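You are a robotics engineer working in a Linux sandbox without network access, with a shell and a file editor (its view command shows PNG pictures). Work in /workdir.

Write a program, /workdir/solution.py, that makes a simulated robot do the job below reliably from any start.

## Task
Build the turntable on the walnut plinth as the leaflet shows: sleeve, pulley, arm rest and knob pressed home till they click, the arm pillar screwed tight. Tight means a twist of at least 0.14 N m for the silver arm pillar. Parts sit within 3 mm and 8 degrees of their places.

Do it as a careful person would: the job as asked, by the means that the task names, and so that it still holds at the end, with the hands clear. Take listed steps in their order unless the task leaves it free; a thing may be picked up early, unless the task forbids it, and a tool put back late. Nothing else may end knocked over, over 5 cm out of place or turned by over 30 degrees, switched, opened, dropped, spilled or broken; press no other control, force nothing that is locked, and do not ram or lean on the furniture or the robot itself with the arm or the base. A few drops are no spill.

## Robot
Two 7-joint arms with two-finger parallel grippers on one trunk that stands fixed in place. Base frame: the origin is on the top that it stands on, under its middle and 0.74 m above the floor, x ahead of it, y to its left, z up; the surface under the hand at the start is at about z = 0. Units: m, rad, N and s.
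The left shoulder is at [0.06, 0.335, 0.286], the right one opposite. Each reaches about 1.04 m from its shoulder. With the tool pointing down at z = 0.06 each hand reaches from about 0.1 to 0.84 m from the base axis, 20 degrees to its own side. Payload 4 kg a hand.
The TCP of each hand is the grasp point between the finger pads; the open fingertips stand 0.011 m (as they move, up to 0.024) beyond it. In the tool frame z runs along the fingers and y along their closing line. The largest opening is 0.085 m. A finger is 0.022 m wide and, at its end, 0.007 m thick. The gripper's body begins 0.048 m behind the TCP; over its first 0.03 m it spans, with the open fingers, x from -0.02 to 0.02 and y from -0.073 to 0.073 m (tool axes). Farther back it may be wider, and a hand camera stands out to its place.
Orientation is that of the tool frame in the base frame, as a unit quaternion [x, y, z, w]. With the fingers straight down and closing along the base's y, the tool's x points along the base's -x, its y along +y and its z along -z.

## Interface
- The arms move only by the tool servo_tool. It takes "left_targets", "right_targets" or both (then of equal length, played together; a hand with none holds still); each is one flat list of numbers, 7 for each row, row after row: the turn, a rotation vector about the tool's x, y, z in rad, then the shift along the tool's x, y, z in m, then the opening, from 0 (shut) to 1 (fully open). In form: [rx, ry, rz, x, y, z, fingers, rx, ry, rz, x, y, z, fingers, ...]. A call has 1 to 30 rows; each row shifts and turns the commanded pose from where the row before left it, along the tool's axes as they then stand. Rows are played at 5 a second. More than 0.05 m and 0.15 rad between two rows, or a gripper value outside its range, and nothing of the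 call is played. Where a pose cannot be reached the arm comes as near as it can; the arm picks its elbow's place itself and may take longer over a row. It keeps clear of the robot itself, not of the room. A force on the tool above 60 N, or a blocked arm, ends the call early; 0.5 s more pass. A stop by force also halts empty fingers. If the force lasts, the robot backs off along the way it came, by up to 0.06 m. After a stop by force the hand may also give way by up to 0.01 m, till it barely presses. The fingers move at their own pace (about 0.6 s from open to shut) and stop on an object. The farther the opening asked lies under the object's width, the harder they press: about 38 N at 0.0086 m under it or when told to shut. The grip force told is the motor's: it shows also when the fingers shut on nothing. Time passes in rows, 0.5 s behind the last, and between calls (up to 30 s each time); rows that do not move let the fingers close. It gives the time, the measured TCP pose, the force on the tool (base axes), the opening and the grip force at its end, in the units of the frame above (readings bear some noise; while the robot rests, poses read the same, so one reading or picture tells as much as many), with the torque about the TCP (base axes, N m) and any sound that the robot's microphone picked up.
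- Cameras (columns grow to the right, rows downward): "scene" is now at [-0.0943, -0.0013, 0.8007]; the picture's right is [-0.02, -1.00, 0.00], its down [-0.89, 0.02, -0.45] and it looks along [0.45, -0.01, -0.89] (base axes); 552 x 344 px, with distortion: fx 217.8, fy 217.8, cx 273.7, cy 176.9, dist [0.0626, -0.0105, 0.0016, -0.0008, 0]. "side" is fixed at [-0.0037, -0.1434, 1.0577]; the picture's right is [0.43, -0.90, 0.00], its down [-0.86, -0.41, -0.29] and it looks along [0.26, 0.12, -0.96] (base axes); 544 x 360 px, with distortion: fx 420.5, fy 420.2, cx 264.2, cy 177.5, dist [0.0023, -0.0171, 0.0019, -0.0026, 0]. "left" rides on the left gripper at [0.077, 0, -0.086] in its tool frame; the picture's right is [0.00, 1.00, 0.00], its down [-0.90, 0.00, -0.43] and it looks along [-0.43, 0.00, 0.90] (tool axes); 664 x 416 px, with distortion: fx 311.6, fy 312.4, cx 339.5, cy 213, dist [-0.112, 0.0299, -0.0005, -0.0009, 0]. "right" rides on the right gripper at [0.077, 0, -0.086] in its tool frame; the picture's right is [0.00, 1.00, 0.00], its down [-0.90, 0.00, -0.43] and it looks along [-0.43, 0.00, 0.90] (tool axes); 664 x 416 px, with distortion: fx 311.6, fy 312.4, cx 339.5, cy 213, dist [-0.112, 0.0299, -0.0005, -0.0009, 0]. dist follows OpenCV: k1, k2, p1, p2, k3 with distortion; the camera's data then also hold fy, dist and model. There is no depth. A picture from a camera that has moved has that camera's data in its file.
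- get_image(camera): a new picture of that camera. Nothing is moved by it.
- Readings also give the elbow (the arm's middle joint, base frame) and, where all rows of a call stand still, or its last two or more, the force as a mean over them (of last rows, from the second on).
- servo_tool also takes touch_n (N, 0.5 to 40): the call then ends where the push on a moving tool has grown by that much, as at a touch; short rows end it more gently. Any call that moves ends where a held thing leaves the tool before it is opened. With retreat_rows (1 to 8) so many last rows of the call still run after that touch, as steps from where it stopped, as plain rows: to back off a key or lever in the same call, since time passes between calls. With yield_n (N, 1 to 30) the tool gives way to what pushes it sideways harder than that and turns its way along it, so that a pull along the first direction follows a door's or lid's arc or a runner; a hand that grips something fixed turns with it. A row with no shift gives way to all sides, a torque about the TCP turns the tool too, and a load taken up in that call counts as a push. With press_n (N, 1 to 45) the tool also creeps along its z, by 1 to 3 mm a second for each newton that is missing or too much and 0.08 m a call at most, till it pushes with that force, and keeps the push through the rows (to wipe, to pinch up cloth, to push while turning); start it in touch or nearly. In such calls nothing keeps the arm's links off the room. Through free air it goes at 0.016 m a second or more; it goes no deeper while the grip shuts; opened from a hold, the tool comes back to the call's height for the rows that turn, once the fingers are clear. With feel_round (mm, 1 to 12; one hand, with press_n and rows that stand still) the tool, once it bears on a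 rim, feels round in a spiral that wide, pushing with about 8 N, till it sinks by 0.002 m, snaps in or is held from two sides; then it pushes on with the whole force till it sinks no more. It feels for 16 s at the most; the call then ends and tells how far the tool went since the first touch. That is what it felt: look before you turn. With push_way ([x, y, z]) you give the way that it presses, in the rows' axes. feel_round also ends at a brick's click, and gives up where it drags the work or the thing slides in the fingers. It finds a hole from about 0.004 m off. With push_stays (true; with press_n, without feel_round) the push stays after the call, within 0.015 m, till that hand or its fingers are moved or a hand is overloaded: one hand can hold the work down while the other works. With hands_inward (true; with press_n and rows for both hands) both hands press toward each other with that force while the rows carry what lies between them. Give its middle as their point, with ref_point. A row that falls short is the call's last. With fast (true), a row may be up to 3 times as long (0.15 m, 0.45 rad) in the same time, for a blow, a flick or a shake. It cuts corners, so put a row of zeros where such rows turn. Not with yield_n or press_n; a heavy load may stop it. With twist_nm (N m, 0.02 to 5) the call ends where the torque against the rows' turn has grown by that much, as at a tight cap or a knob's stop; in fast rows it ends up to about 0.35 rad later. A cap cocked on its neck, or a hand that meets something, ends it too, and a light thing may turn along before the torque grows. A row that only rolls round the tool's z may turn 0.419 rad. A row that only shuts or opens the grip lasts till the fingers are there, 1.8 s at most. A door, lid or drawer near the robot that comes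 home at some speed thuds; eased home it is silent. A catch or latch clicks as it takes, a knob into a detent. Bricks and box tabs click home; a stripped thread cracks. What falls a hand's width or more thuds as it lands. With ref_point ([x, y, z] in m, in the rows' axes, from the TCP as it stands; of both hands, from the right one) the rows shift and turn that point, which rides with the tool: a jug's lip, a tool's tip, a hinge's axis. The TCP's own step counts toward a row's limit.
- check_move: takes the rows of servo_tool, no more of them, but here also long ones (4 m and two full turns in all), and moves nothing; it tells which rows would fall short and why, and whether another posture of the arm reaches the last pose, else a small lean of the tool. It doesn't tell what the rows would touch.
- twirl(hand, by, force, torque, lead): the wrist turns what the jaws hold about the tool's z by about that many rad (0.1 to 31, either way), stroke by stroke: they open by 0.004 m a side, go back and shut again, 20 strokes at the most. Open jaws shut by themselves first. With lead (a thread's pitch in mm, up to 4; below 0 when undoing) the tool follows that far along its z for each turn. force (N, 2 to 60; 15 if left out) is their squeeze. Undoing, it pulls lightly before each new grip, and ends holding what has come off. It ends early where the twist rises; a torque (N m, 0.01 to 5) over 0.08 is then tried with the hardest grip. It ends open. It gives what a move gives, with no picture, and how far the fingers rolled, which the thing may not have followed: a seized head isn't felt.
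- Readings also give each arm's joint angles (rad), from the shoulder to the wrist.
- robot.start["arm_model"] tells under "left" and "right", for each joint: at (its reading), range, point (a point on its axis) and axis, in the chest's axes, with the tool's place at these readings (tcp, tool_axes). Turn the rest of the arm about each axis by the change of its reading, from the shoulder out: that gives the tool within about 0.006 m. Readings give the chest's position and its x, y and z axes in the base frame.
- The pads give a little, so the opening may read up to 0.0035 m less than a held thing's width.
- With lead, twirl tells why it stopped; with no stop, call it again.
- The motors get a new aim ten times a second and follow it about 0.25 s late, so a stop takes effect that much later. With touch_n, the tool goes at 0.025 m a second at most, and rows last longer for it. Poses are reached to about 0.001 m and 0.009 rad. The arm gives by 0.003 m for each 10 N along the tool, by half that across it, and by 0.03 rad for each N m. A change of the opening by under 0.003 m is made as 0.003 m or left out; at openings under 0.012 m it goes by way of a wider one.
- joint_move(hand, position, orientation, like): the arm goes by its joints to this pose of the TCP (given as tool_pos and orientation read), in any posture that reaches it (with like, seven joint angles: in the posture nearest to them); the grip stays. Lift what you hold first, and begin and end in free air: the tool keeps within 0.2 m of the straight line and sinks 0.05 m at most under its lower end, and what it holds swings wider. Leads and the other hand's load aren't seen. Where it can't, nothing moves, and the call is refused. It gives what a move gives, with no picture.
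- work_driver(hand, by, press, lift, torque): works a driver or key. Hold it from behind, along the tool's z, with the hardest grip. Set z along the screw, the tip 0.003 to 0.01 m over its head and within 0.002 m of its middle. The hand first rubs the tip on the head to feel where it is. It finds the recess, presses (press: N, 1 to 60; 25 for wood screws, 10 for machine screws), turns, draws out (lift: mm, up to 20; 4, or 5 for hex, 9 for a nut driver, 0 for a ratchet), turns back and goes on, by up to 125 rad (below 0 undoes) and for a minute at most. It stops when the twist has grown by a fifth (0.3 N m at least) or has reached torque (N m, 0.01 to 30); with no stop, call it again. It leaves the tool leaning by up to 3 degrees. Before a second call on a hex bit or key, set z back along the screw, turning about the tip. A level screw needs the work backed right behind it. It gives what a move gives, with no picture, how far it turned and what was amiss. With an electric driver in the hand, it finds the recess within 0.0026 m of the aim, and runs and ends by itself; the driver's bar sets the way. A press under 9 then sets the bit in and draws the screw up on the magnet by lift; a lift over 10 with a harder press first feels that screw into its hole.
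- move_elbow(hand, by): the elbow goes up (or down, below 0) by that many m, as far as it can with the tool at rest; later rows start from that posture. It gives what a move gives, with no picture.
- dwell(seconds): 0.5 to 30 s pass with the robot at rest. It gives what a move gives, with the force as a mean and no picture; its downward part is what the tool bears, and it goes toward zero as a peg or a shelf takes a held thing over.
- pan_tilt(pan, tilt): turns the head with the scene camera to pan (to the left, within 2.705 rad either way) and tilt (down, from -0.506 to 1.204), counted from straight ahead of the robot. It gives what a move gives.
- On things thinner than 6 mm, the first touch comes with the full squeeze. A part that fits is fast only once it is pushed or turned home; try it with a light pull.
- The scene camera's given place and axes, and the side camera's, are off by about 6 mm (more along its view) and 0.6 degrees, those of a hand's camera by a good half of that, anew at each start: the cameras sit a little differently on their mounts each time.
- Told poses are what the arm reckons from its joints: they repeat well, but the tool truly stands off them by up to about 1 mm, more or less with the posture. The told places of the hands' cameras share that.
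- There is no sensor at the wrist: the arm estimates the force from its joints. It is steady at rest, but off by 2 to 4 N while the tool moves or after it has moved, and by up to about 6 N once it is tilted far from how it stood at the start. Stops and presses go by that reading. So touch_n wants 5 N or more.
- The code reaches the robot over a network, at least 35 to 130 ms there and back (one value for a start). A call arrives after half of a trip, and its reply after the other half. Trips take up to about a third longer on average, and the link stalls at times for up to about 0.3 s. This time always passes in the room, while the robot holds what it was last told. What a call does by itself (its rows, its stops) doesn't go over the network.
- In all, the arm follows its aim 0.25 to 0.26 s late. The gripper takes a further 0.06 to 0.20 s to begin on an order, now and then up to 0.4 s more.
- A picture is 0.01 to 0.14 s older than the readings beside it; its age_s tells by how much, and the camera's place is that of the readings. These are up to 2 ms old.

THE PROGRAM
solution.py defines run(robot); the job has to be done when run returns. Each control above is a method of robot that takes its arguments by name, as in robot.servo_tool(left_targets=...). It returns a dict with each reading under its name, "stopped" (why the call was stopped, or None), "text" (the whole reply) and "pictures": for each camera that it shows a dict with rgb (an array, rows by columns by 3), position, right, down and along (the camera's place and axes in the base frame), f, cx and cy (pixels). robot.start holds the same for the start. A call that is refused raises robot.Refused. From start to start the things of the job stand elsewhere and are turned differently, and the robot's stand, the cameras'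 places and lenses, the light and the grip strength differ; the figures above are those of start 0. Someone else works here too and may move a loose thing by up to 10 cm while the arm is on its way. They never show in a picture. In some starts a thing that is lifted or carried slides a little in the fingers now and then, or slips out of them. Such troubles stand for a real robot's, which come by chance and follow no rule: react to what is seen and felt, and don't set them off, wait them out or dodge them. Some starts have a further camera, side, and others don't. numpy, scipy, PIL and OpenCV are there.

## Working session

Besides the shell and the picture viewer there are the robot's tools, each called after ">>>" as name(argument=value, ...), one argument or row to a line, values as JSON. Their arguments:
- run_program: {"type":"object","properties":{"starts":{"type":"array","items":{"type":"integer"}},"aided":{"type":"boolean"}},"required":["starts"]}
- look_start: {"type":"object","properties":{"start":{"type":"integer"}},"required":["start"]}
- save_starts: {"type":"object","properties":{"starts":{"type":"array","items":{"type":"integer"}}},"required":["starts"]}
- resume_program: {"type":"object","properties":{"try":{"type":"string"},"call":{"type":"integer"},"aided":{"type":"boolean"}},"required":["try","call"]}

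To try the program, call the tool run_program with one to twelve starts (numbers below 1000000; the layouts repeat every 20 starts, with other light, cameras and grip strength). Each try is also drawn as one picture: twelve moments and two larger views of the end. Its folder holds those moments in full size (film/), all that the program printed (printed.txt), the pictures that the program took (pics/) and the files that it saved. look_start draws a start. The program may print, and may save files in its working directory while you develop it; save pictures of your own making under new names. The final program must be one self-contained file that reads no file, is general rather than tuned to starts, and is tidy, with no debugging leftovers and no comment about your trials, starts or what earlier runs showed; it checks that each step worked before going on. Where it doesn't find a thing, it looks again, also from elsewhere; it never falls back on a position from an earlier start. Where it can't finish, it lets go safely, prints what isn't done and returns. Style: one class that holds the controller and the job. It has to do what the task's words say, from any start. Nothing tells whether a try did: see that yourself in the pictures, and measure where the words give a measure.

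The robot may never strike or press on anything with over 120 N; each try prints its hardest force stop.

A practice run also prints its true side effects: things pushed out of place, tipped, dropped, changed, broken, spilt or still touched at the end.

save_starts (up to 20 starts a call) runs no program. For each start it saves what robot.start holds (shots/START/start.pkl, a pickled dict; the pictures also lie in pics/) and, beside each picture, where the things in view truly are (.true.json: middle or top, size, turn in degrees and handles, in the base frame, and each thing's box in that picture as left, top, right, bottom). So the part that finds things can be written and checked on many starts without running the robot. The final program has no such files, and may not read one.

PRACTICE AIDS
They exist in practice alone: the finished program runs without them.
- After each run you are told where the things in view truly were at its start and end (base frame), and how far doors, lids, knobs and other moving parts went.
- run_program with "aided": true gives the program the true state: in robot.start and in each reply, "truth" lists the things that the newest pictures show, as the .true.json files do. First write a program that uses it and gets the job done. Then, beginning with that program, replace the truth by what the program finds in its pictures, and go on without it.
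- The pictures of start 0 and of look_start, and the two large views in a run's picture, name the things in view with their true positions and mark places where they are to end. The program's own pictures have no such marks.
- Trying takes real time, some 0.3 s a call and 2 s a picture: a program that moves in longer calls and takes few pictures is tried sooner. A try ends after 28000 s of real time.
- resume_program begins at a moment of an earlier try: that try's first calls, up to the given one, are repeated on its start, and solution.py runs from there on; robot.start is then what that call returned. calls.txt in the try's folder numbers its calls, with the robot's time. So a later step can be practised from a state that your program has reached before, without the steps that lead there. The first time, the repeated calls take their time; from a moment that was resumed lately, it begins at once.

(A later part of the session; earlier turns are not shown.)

View /workdir/v/a.png

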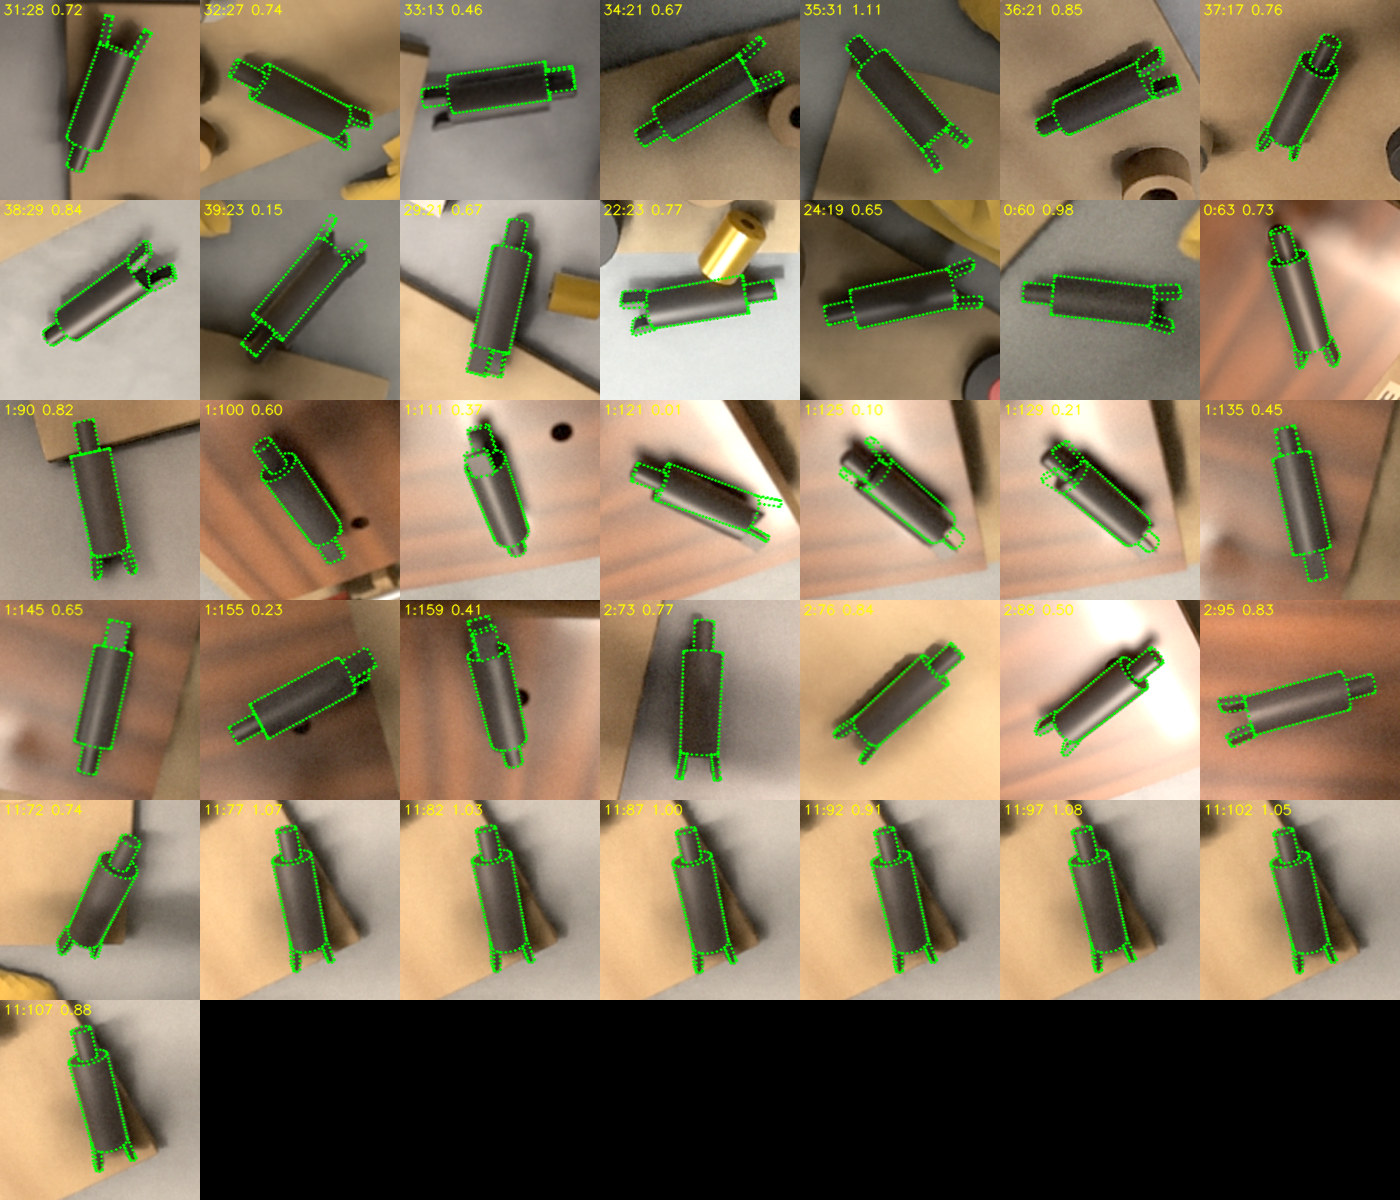

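```bash
cd /workdir; wc -l src/*.py dev/*.py
```

```text
    11 src/0_head.py
   261 src/a_geo.py
   260 src/b_models.py
   282 src/c_move.py
   258 src/d_see.py
   284 src/e_find.py
   123 src/f_plan.py
   240 src/g_hands.py
    98 src/h_track.py
   155 src/i_job.py
     4 src/z_run.py
     4 dev/a1.py
    53 dev/base.py
    67 dev/xlib.py
  2100 total
```

```bash
cd /workdir; cat src/0_head.py src/a_geo.py src/b_models.py
```

```text
"""Builds the turntable on the walnut plinth, step by step as its leaflet shows."""

from functools import lru_cache
from itertools import product
from types import SimpleNamespace

import cv2
import numpy as np
from numpy.lib.stride_tricks import sliding_window_view
from scipy.spatial.transform import Rotation

# ---------------------------------------------------------------- geometry

MM = 0.001
EX, EY, EZ = np.eye(3)


def unit(v):
    v = np.asarray(v, float)
    return v / np.maximum(np.linalg.norm(v, axis=-1, keepdims=True), 1e-12)


def turn(vector):
    """The rotation matrix of a rotation vector."""
    return cv2.Rodrigues(np.asarray(vector, float))[0]


def turn_vector(matrix):
    return Rotation.from_matrix(matrix).as_rotvec()


def frame(rotation=None, origin=(0, 0, 0)):
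    pose = np.eye(4)
    if rotation is not None:
        pose[:3, :3] = rotation
    pose[:3, 3] = origin
    return pose


def inverse(pose):
    return frame(pose[:3, :3].T, -pose[:3, :3].T @ pose[:3, 3])


def carry(pose, points):
    return np.asarray(points, float) @ pose[:3, :3].T + pose[:3, 3]


def shifted(pose, by):
    return frame(pose[:3, :3], pose[:3, 3] + by)


def nudged(pose, step):
    """The pose moved by step[:3] and turned about its own origin by step[3:]."""
    return frame(turn(step[3:6]) @ pose[:3, :3], pose[:3, 3] + step[:3])


def swing(start, end):
    """The least rotation that takes one direction to another."""
    axis = np.cross(start, end)
    angle = np.arctan2(np.linalg.norm(axis), np.dot(start, end))
    if np.linalg.norm(axis) < 1e-9:
        axis = np.cross(start, EX if abs(start[0]) < 0.9 else EY)
    return turn(unit(axis) * angle)


def angle_between(a, b):
    return float(np.arccos(np.clip(np.dot(unit(a), unit(b)), -1, 1)))


def heading(angle):
    return np.array([np.cos(angle), np.sin(angle), 0.0])


def directions(count):
    """Directions spread evenly over the sphere, straight up and down among them."""
    z = 1 - (2 * np.arange(count) + 1) / count
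    angle = np.arange(count) * np.pi * (3 - 5 ** 0.5)
    return np.vstack([EZ, -EZ, np.c_[np.sqrt(1 - z * z) * np.cos(angle), np.sqrt(1 - z * z) * np.sin(angle), z]])


def cylinder(diameter, low, high, x=0, y=0):
    """An upright cylinder; sizes in mm."""
    return SimpleNamespace(round=True, pose=frame(None, np.array([x, y, (low + high) / 2]) * MM),
                           half=np.array([diameter, diameter, high - low]) * MM / 2)


def rod(diameter, start, end):
    """A cylinder between two points; sizes in mm."""
    start, end = np.array(start) * MM, np.array(end) * MM
    return SimpleNamespace(round=True, pose=frame(swing(EZ, unit(end - start)), (start + end) / 2),
                           half=np.array([diameter * MM, diameter * MM, np.linalg.norm(end - start)]) / 2)


def block(xs, ys, zs, rotation=None):
    """A box from its extents in mm, turned about the origin if need be."""
    ends = np.sort(np.array([xs, ys, zs], float), axis=1) * MM
    return SimpleNamespace(round=False, pose=frame(rotation) @ frame(None, ends.mean(1)),
                           half=(ends[:, 1] - ends[:, 0]) / 2)


def placed(solids, pose):
    return [SimpleNamespace(round=s.round, pose=pose @ s.pose, half=s.half) for s in solids]


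def distance(solids, points):
    """How far each point lies outside the nearest of the solids (negative inside)."""
    best = np.full(points.shape[:-1], np.inf)
    for solid in solids:
        local = np.abs((points - solid.pose[:3, 3]) @ solid.pose[:3, :3])
        if solid.round:
            over = np.stack([np.hypot(local[..., 0], local[..., 1]), local[..., 2]], -1) - solid.half[1:]
        else:
            over = local - solid.half
        outside = np.sqrt((np.maximum(over, 0) ** 2).sum(-1))
        best = np.minimum(best, outside + np.minimum(over.max(-1), 0))
    return best


def hidden(solids, points, eye, grow=-0.00015):
    """Which points have one of the solids between them and the eye."""
    covered = np.zeros(len(points), bool)
    for solid in solids:
        start = (points - solid.pose[:3, 3]) @ solid.pose[:3, :3]
        way = (eye - points) @ solid.pose[:3, :3] + 1e-12
        half = np.maximum(solid.half + grow, 1e-5)
        one, two = (-half - start) / way, (half - start) / way
        near, far = np.minimum(one, two).max(1), np.maximum(one, two).min(1)
        if solid.round:
            a = (way[:, :2] ** 2).sum(1)
            b = (way[:, :2] * start[:, :2]).sum(1)
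            root = b * b - a * ((start[:, :2] ** 2).sum(1) - half[0] ** 2)
            span = np.sqrt(np.maximum(root, 0))
            near = np.maximum(near, (-b - span) / a)
            far = np.where(root > 0, np.minimum(far, (-b + span) / a), -1)
        covered |= (far > np.maximum(near, 0)) & (near < 1)
    return covered


def ring(diameter, z, x=0, y=0, spacing=2.0, count=None):
    """Points on a level circle, each followed by its tangent; sizes in mm."""
    count = count or int(np.clip(np.pi * diameter / spacing, 12, 72))
    angle = (np.arange(count) + 0.5) * 2 * np.pi / count
    cos, sin, zero = np.cos(angle), np.sin(angle), np.zeros(count)
    points = np.c_[x + cos * diameter / 2, y + sin * diameter / 2, z + zero] * MM
    return np.c_[points, -sin, cos, zero]


def stroke(start, end, spacing=2.0):
    """Points on a straight edge, each followed by its tangent; sizes in mm."""
    start, end = np.array(start, float), np.array(end, float)
    count = int(np.clip(np.linalg.norm(end - start) / spacing, 1, 30))
    points = start + (end - start) * ((np.arange(count) + 0.5) / count)[:, None]
    return np.c_[points * MM, np.tile(unit(end - start), (count, 1))]


def solid_edges(solid):
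    size = solid.half / MM
    if solid.round:
        edges = [ring(2 * size[0], side * size[2]) for side in (-1, 1)]
    else:
        corners = np.array(list(product((-1, 1), repeat=3)))
        edges = [stroke(a * size, b * size) for a, b in product(corners, corners)
                 if np.abs(b - a).sum() == (b - a).sum() == 2]
    edges = np.vstack(edges)
    return np.c_[carry(solid.pose, edges[:, :3]), edges[:, 3:] @ solid.pose[:3, :3].T]


def model(solids, marks=(), **facts):
    """A thing's solids, the edges that a picture can show of it, and what else is known."""
    edges = np.vstack([solid_edges(s) for s in solids] + list(marks))
    return SimpleNamespace(solids=solids, marks=marks, edges=edges, **facts)


def outline(thing, eye):
    """All edges of a model, with the flanks of its cylinders as they lie for this eye."""
    edges = [thing.edges]
    for solid in thing.solids:
        if solid.round:
            local = (eye - solid.pose[:3, 3]) @ solid.pose[:3, :3]
            radius, half = solid.half[0], solid.half[2]
            spread = np.arccos(min(1.0, radius / max(np.hypot(local[0], local[1]), 1e-9)))
            count = int(np.clip(half / (0.75 * MM), 1, 30))
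            along = ((np.arange(count) + 0.5) / count * 2 - 1)[:, None] * half * EZ
            for side in (-1, 1):
                foot = radius * heading(np.arctan2(local[1], local[0]) + side * spread)
                edges.append(np.c_[carry(solid.pose, foot + along), np.tile(solid.pose[:3, 2], (count, 1))])
    return np.vstack(edges)


# ---------------------------------------------------------------- pictures

def project(lens, points):
    """Pixels of points given in the camera's frame."""
    depth = np.maximum(points[..., 2], 1e-3)
    x, y = points[..., 0] / depth, points[..., 1] / depth
    k1, k2, p1, p2, k3 = lens.dist
    r = np.minimum(x * x + y * y, 4.0)
    bend = 1 + r * (k1 + r * (k2 + r * k3))
    return np.stack([lens.fx * (x * bend + 2 * p1 * x * y + p2 * (r + 2 * x * x)) + lens.cx,
                     lens.fy * (y * bend + p1 * (r + 2 * y * y) + 2 * p2 * x * y) + lens.cy], -1)


def in_picture(lens, pixels, border=4):
    return ((pixels > border) & (pixels < np.array(lens.size) - 1 - border)).all(-1)


def sample(image, pixels):
    """The image's values at an array of pixels, interpolated."""
    flat = pixels.reshape(-1, 2).astype(np.float32)
    count = len(flat)
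    flat = np.vstack([flat, np.zeros((256 - count % 256, 2), np.float32)]).reshape(-1, 256, 2)
    values = cv2.remap(image, flat, None, cv2.INTER_LINEAR, borderMode=cv2.BORDER_REPLICATE)
    return values.reshape(-1, *image.shape[2:])[:count].reshape(pixels.shape[:-1] + image.shape[2:])


def edge_pixels(lens, to_camera, edges):
    """Where edge points fall in the picture, and the edges' normals there."""
    pixels = project(lens, carry(to_camera, edges[:, :3]))
    along = unit(project(lens, carry(to_camera, edges[:, :3] + 1e-4 * edges[:, 3:])) - pixels)
    return pixels, along[:, ::-1] * (1, -1)


def find_edges(image, pixels, normals, reach):
    """For each point, the offset along its normal to the likeliest edge, and that edge's contrast."""
    offsets = np.arange(-reach - 1.5, reach + 1.51, 0.5)
    line = pixels[:, None] + offsets[None, :, None] * normals[:, None]
    aside = (normals[:, ::-1] * (1, -1))[:, None]
    profile = sum(sample(image, line + k * aside) for k in (-1.2, 0, 1.2)) / 3
    slope = np.linalg.norm(profile[:, 2:] - profile[:, :-2], axis=-1)
    before, here, after = slope[:, :-2], slope[:, 1:-1], slope[:, 2:]
    offsets = offsets[2:-2]
    merit = np.sqrt(here) * np.exp(-(offsets / reach) ** 2) * ((here >= before) & (here >= after))
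    rows, best = np.arange(len(pixels)), merit.argmax(1)
    before, here, after = before[rows, best], here[rows, best], after[rows, best]
    fine = 0.25 * (before - after) / np.minimum(before - 2 * here + after, -1e-6)
    return offsets[best] + np.clip(fine, -0.25, 0.25), here * (merit[rows, best] > 0)


def doubled(vectors):
    """Plane vectors with their angles doubled, so that opposite ones are alike."""
    x, y = vectors[..., 0], vectors[..., 1]
    return np.stack([x * x - y * y, 2 * x * y], -1)


def edge_field(image):
    """For each pixel, the doubled direction across its edge; its length tells how sure the edge is."""
    slopes = np.stack([cv2.Sobel(image, -1, k, 1 - k, scale=0.125) for k in (1, 0)], -1)
    return doubled(slopes).mean(2) / ((slopes ** 2).sum(-1).mean(2) + 12)[..., None]


def ramp(values, low, high):
    return np.clip((values - low) / (high - low), 0, 1)


def materials(image, field):
    """How much each pixel looks like each of the kit's materials."""
    small = cv2.medianBlur(cv2.resize(image, None, fx=0.25, fy=0.25, interpolation=cv2.INTER_AREA).astype(np.uint8), 39)
    here = np.log(image + 8)
    lighter = here[..., 1] - np.log(cv2.resize(small[..., 1].astype(np.float32), image.shape[1::-1]) + 8)
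    warm, gold = here[..., 0] - here[..., 1], here[..., 1] - here[..., 2]
    grey = (np.abs(warm - 0.04) < 0.09) & (np.abs(gold - 0.06) < 0.11) & (image[..., 1] > 80) & (image[..., 0] < 240)
    warm, gold = (hue - (np.percentile(hue[grey], 40) if grey.mean() > 0.02 else 0.05) for hue in (warm, gold))
    yellow = ramp(gold - 1.3 * warm, 0.15, 0.4) * ramp(warm + (image[..., 0] > 245), 0, 0.1)
    teal = ramp(0.3 * np.minimum(gold, 0.4) - warm, 0.08, 0.2) * (image[..., 0] < 245)
    red = ramp(warm - gold, 0.15, 0.35)
    plain = (1 - yellow) * (1 - teal) * (1 - ramp(gold, 0.4, 0.55))
    dark = ramp(-lighter, 0.25, 0.7) * plain
    glare = 0.6 * ramp(image[..., 1], 235, 250) * ramp(lighter, 0.05, 0.25)
    cream = ramp(warm + gold, 0.05, 0.11) * ramp(-gold, -0.25, -0.18) * ramp(lighter, -0.6, -0.25) * (1 - red)
    steel = ramp(cv2.GaussianBlur(np.hypot(*field.transpose(2, 0, 1)), (0, 0), 2.5), 0.1, 0.45) * plain * (1 - 0.5 * dark)
    return {"brass": np.maximum(yellow, glare), "yellow": yellow, "teal": teal, "dark": dark, "steel": steel,
            "rubber": np.maximum(0.7 * dark, red), "cream": np.maximum(cream, glare)}

# ---------------------------------------------------------------- the kit (mm)

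BOARD_TOP, PLINTH_TOP = 9, 51
# Places on the plinth, from the middle of its footprint: x away from the robot, y to the left.
BEARING, IDLER_STUD, MOTOR = (8, 27), (35, 63), (50.9, 84.2)
REST_HOLE, ARM_STUD, KNOB_SHAFT = (-30, -112), (58, -112), (-80, 120)

DECK = model([block((-105, 105), (-145, 145), (25, PLINTH_TOP))],
             [ring(16.2, PLINTH_TOP, *BEARING), ring(8.2, PLINTH_TOP, *REST_HOLE)])
PLINTH = model(DECK.solids + [cylinder(13.8, 51, 62, *IDLER_STUD), cylinder(5.2, 62, 75, *IDLER_STUD),
                              cylinder(4.3, 51, 63, *MOTOR), cylinder(7, 51, 63, *ARM_STUD),
                              cylinder(5.9, 51, 64, *KNOB_SHAFT)],
               [ring(16.2, PLINTH_TOP, *BEARING), ring(8.2, PLINTH_TOP, *REST_HOLE)])
# The project board with its collars, the tonearm's cradle and the platter's battens, about the plinth.
BOARD = model([block((-152, 128), (-420, 420), (0, BOARD_TOP)),
               cylinder(32, 9, 26, -110.5, -255), cylinder(26, 9, 33, 88, -320), cylinder(24, 9, 24, -110, -385),
               cylinder(20, 9, 21, 58, -195), block((-52, -42), (-207, -183), (9, 32)),
               block((-67, -57), (215, 385), (9, 17)), block((33, 43), (215, 385), (9, 17))])
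LEAFLET_LEAN = np.radians(30)
LEAFLET = model([block((-2, 0), (-210, 210), (4, 305), turn(LEAFLET_LEAN * EY))])
LEAFLET_STAND = [block((0, 193), (-210, 210), (0, 5)), block((45, 110), (-170, 170), (0, 80)),
                 block((110, 193), (-210, 210), (0, 190))]
# What stands round the table, about the plinth.
SURROUNDINGS = [block((430, 900), (-900, 900), (0, 450)), block((-200, 450), (-1100, -770), (0, 600)),
                block((-200, 450), (800, 1100), (0, 600)), block((-90, 160), (430, 685), (0, 110))]


def turned_part(material, sections, marks=(), extra=(), grip=0, tilts=(0, 90), reversible=False):
    """A part made of coaxial cylinders (diameter, low, high), with z up as it is to be fitted.

    grip: the section that the jaws take; tilts: how it comes to rest on a flat top, in degrees."""
    part = model([cylinder(*s) for s in sections] + list(extra), marks, material=material, sections=sections,
                 grip=sections[grip], tilts=np.radians(tilts), reversible=reversible, keyed=bool(extra),
                 spins=np.arange(24) * np.pi / 12)
    part.middle = np.mean(max(sections, key=lambda s: s[0] ** 2 * (s[2] - s[1]))[1:]) * MM * EZ
    part.radius = np.linalg.norm(part.edges[:, :3] - part.middle, axis=1).max()
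    return part


def platter_model():
    spokes = [turn(k * 2 * np.pi / 3 * EZ) for k in range(3)]
    rim = [block((68, 89.5), (-11.5, 11.5), (0, 9), turn(k * np.pi / 12 * EZ)) for k in range(24)]
    edges = [ring(d, 9.3, count=72) for d in (179.8, 174.2, 144.6, 136)] + [ring(7.2, 9), ring(52, 9)]
    edges += [stroke(r @ (27, y, 9), r @ (66, y, 9)) for r in spokes for y in (-8, 8)]
    solids = [cylinder(52, 0, 9)] + [block((24, 70), (-8, 8), (0, 9), r) for r in spokes] + rim
    return SimpleNamespace(solids=solids, edges=np.vstack(edges), grip=(52, 0, 9), middle=0.0045 * EZ, radius=0.09,
                           reversible=False, keyed=True, tilts=np.zeros(1), spins=np.arange(3) * 2 * np.pi / 3)


PARTS = {
    "pulley": turned_part("brass", [(15.6, 0, 21)], [ring(5.3, 0), ring(5.3, 21)], reversible=True),
    "sleeve": turned_part("brass", [(15.2, 0, 16), (27.2, 16, 27)], [ring(9.6, 27)], grip=1, tilts=(0, 70, 180)),
    "hub": turned_part("cream", [(8, 0, 22), (52, 22, 40), (6.8, 40, 73.5)], grip=1, tilts=(0, 44, 124)),
    "idler": turned_part("rubber", [(35, 0, 12)], [ring(d, z) for d in (6, 16) for z in (0, 12)], reversible=True),
    "pillar": turned_part("steel", [(25.7, 0, 13), (20, 13, 34.5), (5.7, 34.5, 47.5)], grip=1, tilts=(0, 98)),
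    "knob": turned_part("teal", [(23, 0, 18)], [ring(6.5, 0)], tilts=(0, 90, 180)),
    "rest": turned_part("dark", [(7.6, 0, 11.6), (15.5, 11.6, 51)], grip=1, tilts=(90,),
                        extra=[placed([block((-4, 4), (-1.3, 1.3), (0, 10.6))], frame(turn(-0.16 * s * EX), (0, 0.0062 * s, 0.051)))[0]
                               for s in (-1, 1)]),
    "counterweight": turned_part("brass", [(25.4, 0, 12)], [ring(5.8, 0), ring(5.8, 12)], reversible=True),
    "adapter": turned_part("yellow", [(37.7, 0, 10)], [ring(7, 0), ring(7, 10)], reversible=True),
    "weight": turned_part("dark", [(41.5, 0, 15.6), (21.6, 15.6, 28)], [ring(7.5, 0)], tilts=(0, 90, 130, 180)),
    "platter": platter_model(),
    "tonearm": model([cylinder(23.6, 0, 19), rod(7, (-11, 0, 12), (-120, 0, 12)),
                      block((-152, -120), (-8.7, 8.7), (11, 15.3)), block((-149.5, -130), (-7, 7), (1.3, 11)),
                      block((11, 40), (-6.6, 6.6), (3, 7)), cylinder(5.6, 7, 23.5, 29.2)],
                     grip=(23.6, 0, 19), middle=np.array([-0.056, 0, 0.012]), radius=0.097, reversible=False, keyed=True,
                     tilts=np.zeros(1), spins=np.zeros(1)),
}


def fitting(name, place, seat, entry, fastening=None, on=None):
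    """Where a part goes: the heights of its foot when it is home and when it meets its pin or hole."""
    return name, SimpleNamespace(seat=np.array([*place, seat]) * MM, depth=(entry - seat) * MM, fastening=fastening, on=on)


# In the leaflet's order.
STEPS = dict([fitting("pulley", MOTOR, 51, 63, "click"), fitting("sleeve", BEARING, 35, 51, "click"),
              fitting("hub", BEARING, 40, 62, on="sleeve"), fitting("idler", IDLER_STUD, 62, 75),
              fitting("pillar", ARM_STUD, 51, 63, "thread"), fitting("knob", KNOB_SHAFT, 51, 64, "click"),
              fitting("rest", REST_HOLE, 39.4, 51, "click"), fitting("platter", BEARING, 80, 113.5, on="hub"),
              fitting("tonearm", ARM_STUD, 85.5, 98.5, on="pillar"),
              fitting("counterweight", (ARM_STUD[0] + 29.2, ARM_STUD[1]), 92.5, 109, on="tonearm"),
              fitting("adapter", BEARING, 89.6, 113.5, on="platter"), fitting("weight", BEARING, 99.8, 113.5, on="adapter")])

THREAD_PITCH, THREAD_LENGTH, PILLAR_TWIST = 1.25, 0.005, 0.2

GRID = 0.004
SMALL_PARTS = tuple(name for name, part in PARTS.items() if hasattr(part, "sections"))


@lru_cache(None)
def aspect(name, degrees):
    """What a small part shows to an eye at this angle from its axis: edges, and points spread over its area."""
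    part = PARTS[name]
    sight = turn(np.radians(degrees) * EY)
    eye = part.middle + 0.25 * sight[:, 2]
    edges = outline(model([s for s in part.solids if s.round], part.marks), eye)
    grid = np.mgrid[-10:11, -10:11].reshape(2, -1).T * part.radius / 10 @ sight[:, :2].T
    behind = part.middle + grid + 0.3 * (part.middle + grid - eye)
    return (edges[~hidden(part.solids, edges[:, :3], eye)] - np.r_[part.middle, 0, 0, 0],
            grid[hidden(part.solids, behind, eye, -0.0006)])


def facing(axis, toward):
    """The rotation with its z along the axis and its x as near as can be to the other direction."""
    toward = toward + (6e-7, 6.4e-7, 4.8e-7)
    x, y, z = axis
    ahead = toward - axis * (axis @ toward)
    a, b, c = ahead / np.sqrt(ahead @ ahead)
    return np.array([[a, y * c - z * b, x], [b, z * a - x * c, y], [c, x * b - y * a, z]])


@lru_cache(None)
def skin(name):
    """Points all over a small part's round sides."""
    return np.vstack([ring(diameter, z, count=32)[:, :3] for diameter, low, high in PARTS[name].sections
                      for z in np.linspace(low, high, 2 + int((high - low) / 4))])


def lowest(thing, pose):
    return carry(pose, thing.edges[:, :3])[:, 2].min()


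# ---------------------------------------------------------------- the robot

HANDS = ("right", "left")
OPEN = 0.085
CAMERA_AXIS = unit([-0.43, 0, 0.9028])
CAMERA_MOUNT = frame(np.c_[EY, np.cross(CAMERA_AXIS, EY), CAMERA_AXIS], (0.077, 0, -0.086))
MAST = [cylinder(105, 0, 60), block((-40, 80), (-28, 28), (0, 150)), rod(56, (0, 0, 100), (-110, 0, 800))]


def tool_turn(azimuth, lean=0.0):
    """Fingers down; the camera looks toward the azimuth, and leaning brings it down."""
    return turn(azimuth * EZ) @ turn(-lean * EY) @ np.diag([-1.0, 1.0, -1.0])


def fingertip(opening):
    """How far the fingertips stand beyond the TCP."""
    return np.sqrt(0.0575 ** 2 - (opening / 2 - 0.0055) ** 2) - 0.033


def finger_solids(opening):
    """The fingers as they hide things from the hand's camera, in the tool's frame."""
    gap, tip = opening / 2 / MM, fingertip(opening) / MM
    return [block((-w, w), (s * (gap + a), s * (gap + b)), (tip - c, tip - d)) for s in (-1, 1)
            for w, a, b, c, d in ((12, -0.3, 9, 38, -1), (13, 6, 15, 40, 5), (21, -8, 36, 90, 38))]


def hand_spheres(opening):
    """Spheres (x, y, z, radius) in the tool's frame that stand for the gripper and its camera."""
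    gap, tip = opening / 2 / MM, fingertip(opening) / MM
    outer = (63 + 0.24 * gap - 9, -65 - 0.65 * gap)
    knuckle = (gap + 19, tip - 48)
    balls = []
    for s in (-1, 1):
        balls += [(x, s * (gap + y), tip, 0) for x in np.linspace(-11, 11, 5) for y in (0, 7.5)]
        balls += [(x, s * (gap + y), tip - z, 0) for x in (-11, 11) for y in (0, 7.5) for z in (5, 11, 20, 32)]
        balls += [(x, s * (gap + 8), tip - z, 5) for x in (-4, 4) for z in (11, 20, 29)]
        balls += [(x, s * (gap + 8), tip - 44, 8) for x in (-8, 8)]
        balls += [(x, s * (knuckle[0] + (outer[0] - knuckle[0]) * k), knuckle[1] + (outer[1] - knuckle[1]) * k, 12)
                  for x in (-8, 8) for k in (0, 0.33, 0.67, 1)]
        balls += [(0, s * 18, -72, 24), (60, s * 26, -152, 26)]
    balls += [(0, 0, -105, 42), (0, 0, -135, 42), (0, 0, -170, 42), (0, 0, -215, 44), (0, 0, -262, 48),
              (0, 0, -310, 56), (-38, 0, -99, 21), (-38, 0, -112, 21), (83, 0, -101, 21), (55, 0, -115, 13)]
    return np.array(balls, float) * MM


def hold_set(found, spins):
    """Holds (the tool's pose in the part's frame, width, lean, merit), each to be tried at these spins."""
    return SimpleNamespace(**dict(zip(("tools", "widths", "leans", "merits"), map(np.array, zip(*found)))), spins=spins)


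def tips_at(point, azimuth, lean, width):
    """The tool's pose with the middle between its fingertips at a point."""
    rotation = tool_turn(azimuth, lean)
    return frame(rotation, point - fingertip(width) * rotation[:, 2])


@lru_cache(None)
def holds(name):
    """The ways to take a part."""
    part = PARTS[name]
    width, low, high = np.array(part.grip) * MM
    middle, half = (low + high) / 2, (high - low) / 2
    if name == "platter":
        ways = product((0, np.pi), np.radians([0, 10, -10]), (0.0065, 0.008), (0.001, 0.0025))
    elif name == "tonearm":
        ways = product((0, np.pi), np.radians([0, 15, -15]), (0,), (0.004, 0.008))
    else:
        leans = np.radians([0, 15, 30, 38, 45, 52, 60, 70, 80, 90])
        ways = [(0, lean, ahead * np.sign(lean), middle + z * np.sign(np.cos(lean)))
                for lean in np.unique(np.r_[leans, -leans, np.pi - leans, leans[1:] - np.pi].round(6))
                for ahead in ((0,) if abs(np.sin(lean)) < 0.3 else (-0.002, 0.001, 0.0035, 0.0055))
                for z in np.arange(-half - 0.002, half - 0.003, max(0.002, half / 3))]
    found, spheres = [], hand_spheres(width + 0.002)
    for azimuth, lean, ahead, z in ways:
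        tool = tips_at(np.array([ahead, 0, z]), azimuth, lean, width)
        across, _, along = carry(inverse(tool), np.linspace(low, high, 41)[:, None] * EZ).T
        inset = np.minimum(0.011 - np.abs(across), fingertip(width) - along)
        contact = 2 * half * np.mean((inset > 0.001) & (along > fingertip(width) - 0.035))
        gap = (distance(part.solids, carry(tool, spheres[:, :3])) - spheres[:, 3]).min()
        if contact > 0.0045 and inset.max() > 0.0025 and gap > 0.0004:
            found.append((tool, width, lean, -0.008 / min(contact, 0.014) - 0.005 / min(inset.max(), 0.008)))
    if name in ("pulley", "knob"):
        for side, aside, ahead in product((1, -1), (0, 0.005, -0.005), (0.003, 0.0055)):
            tool = frame(np.c_[side * EY, side * EZ, EX], (ahead - fingertip(2 * half), aside, middle))
            found.append((tool, 2 * half, np.pi / 2, -2.4))
    return hold_set(found, part.spins)


def top_holds(height, width, spins):
    """Poses from above with the fingertips at a height on a part's axis: to take a fork or, shut, to press.

    Fingers that lean press with their lower edge."""
    return hold_set([(tips_at(height * EZ, azimuth, lean, width) @ frame(None, 0.0105 * np.sign(lean) * (width == 0) * -EX),
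                      width, lean, -5 * abs(lean)) for azimuth, lean in product((0, np.pi), (0, 0.2, -0.2))], spins)


def body_spheres(thing):
    """Points on a thing's edges, as spheres without size."""
    points = np.vstack([solid_edges(s)[::3, :3] for s in thing.solids])
    return np.c_[points, np.zeros(len(points))][::1 + len(points) // 150]


def clearance(solids, points, radii, most=0.03):
    """For each set of spheres, their gaps to the nearest solid, counted up to `most`."""
    gaps = np.zeros(points.shape[:2]) + most
    reach = (radii + most)[:, None]
    low, high = points.min(0) - reach, points.max(0) + reach
    for solid in solids:
        middle, extent = solid.pose[:3, 3], np.abs(solid.pose[:3, :3]) @ solid.half
        near = np.nonzero(((middle + extent > low) & (middle - extent < high)).all(1))[0]
        if len(near):
            rows, columns = np.nonzero(points[:, near, 2] < middle[2] + extent[2] + reach[near, 0])
            columns = near[columns]
            close = (np.abs(points[rows, columns] - middle) < extent + reach[columns]).all(1)
            rows, columns = rows[close], columns[close]
            gaps[rows, columns] = np.minimum(gaps[rows, columns], distance([solid], points[rows, columns]) - radii[columns])
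    return gaps


def carry_all(poses, points):
    return points @ poses[:, :3, :3].transpose(0, 2, 1) + poses[:, None, :3, 3]


def between(start, end, share):
    spin = turn_vector(start[:3, :3].T @ end[:3, :3])
    return frame(start[:3, :3] @ turn(spin * share), start[:3, 3] + (end[:3, 3] - start[:3, 3]) * share)


def apart(one, two):
    """The distance and the angle between two poses."""
    return np.linalg.norm(one[:3, 3] - two[:3, 3]), np.linalg.norm(turn_vector(one[:3, :3].T @ two[:3, :3]))


class Setback(Exception):
    """Something did not go as planned; the step is begun again from a fresh look."""
```

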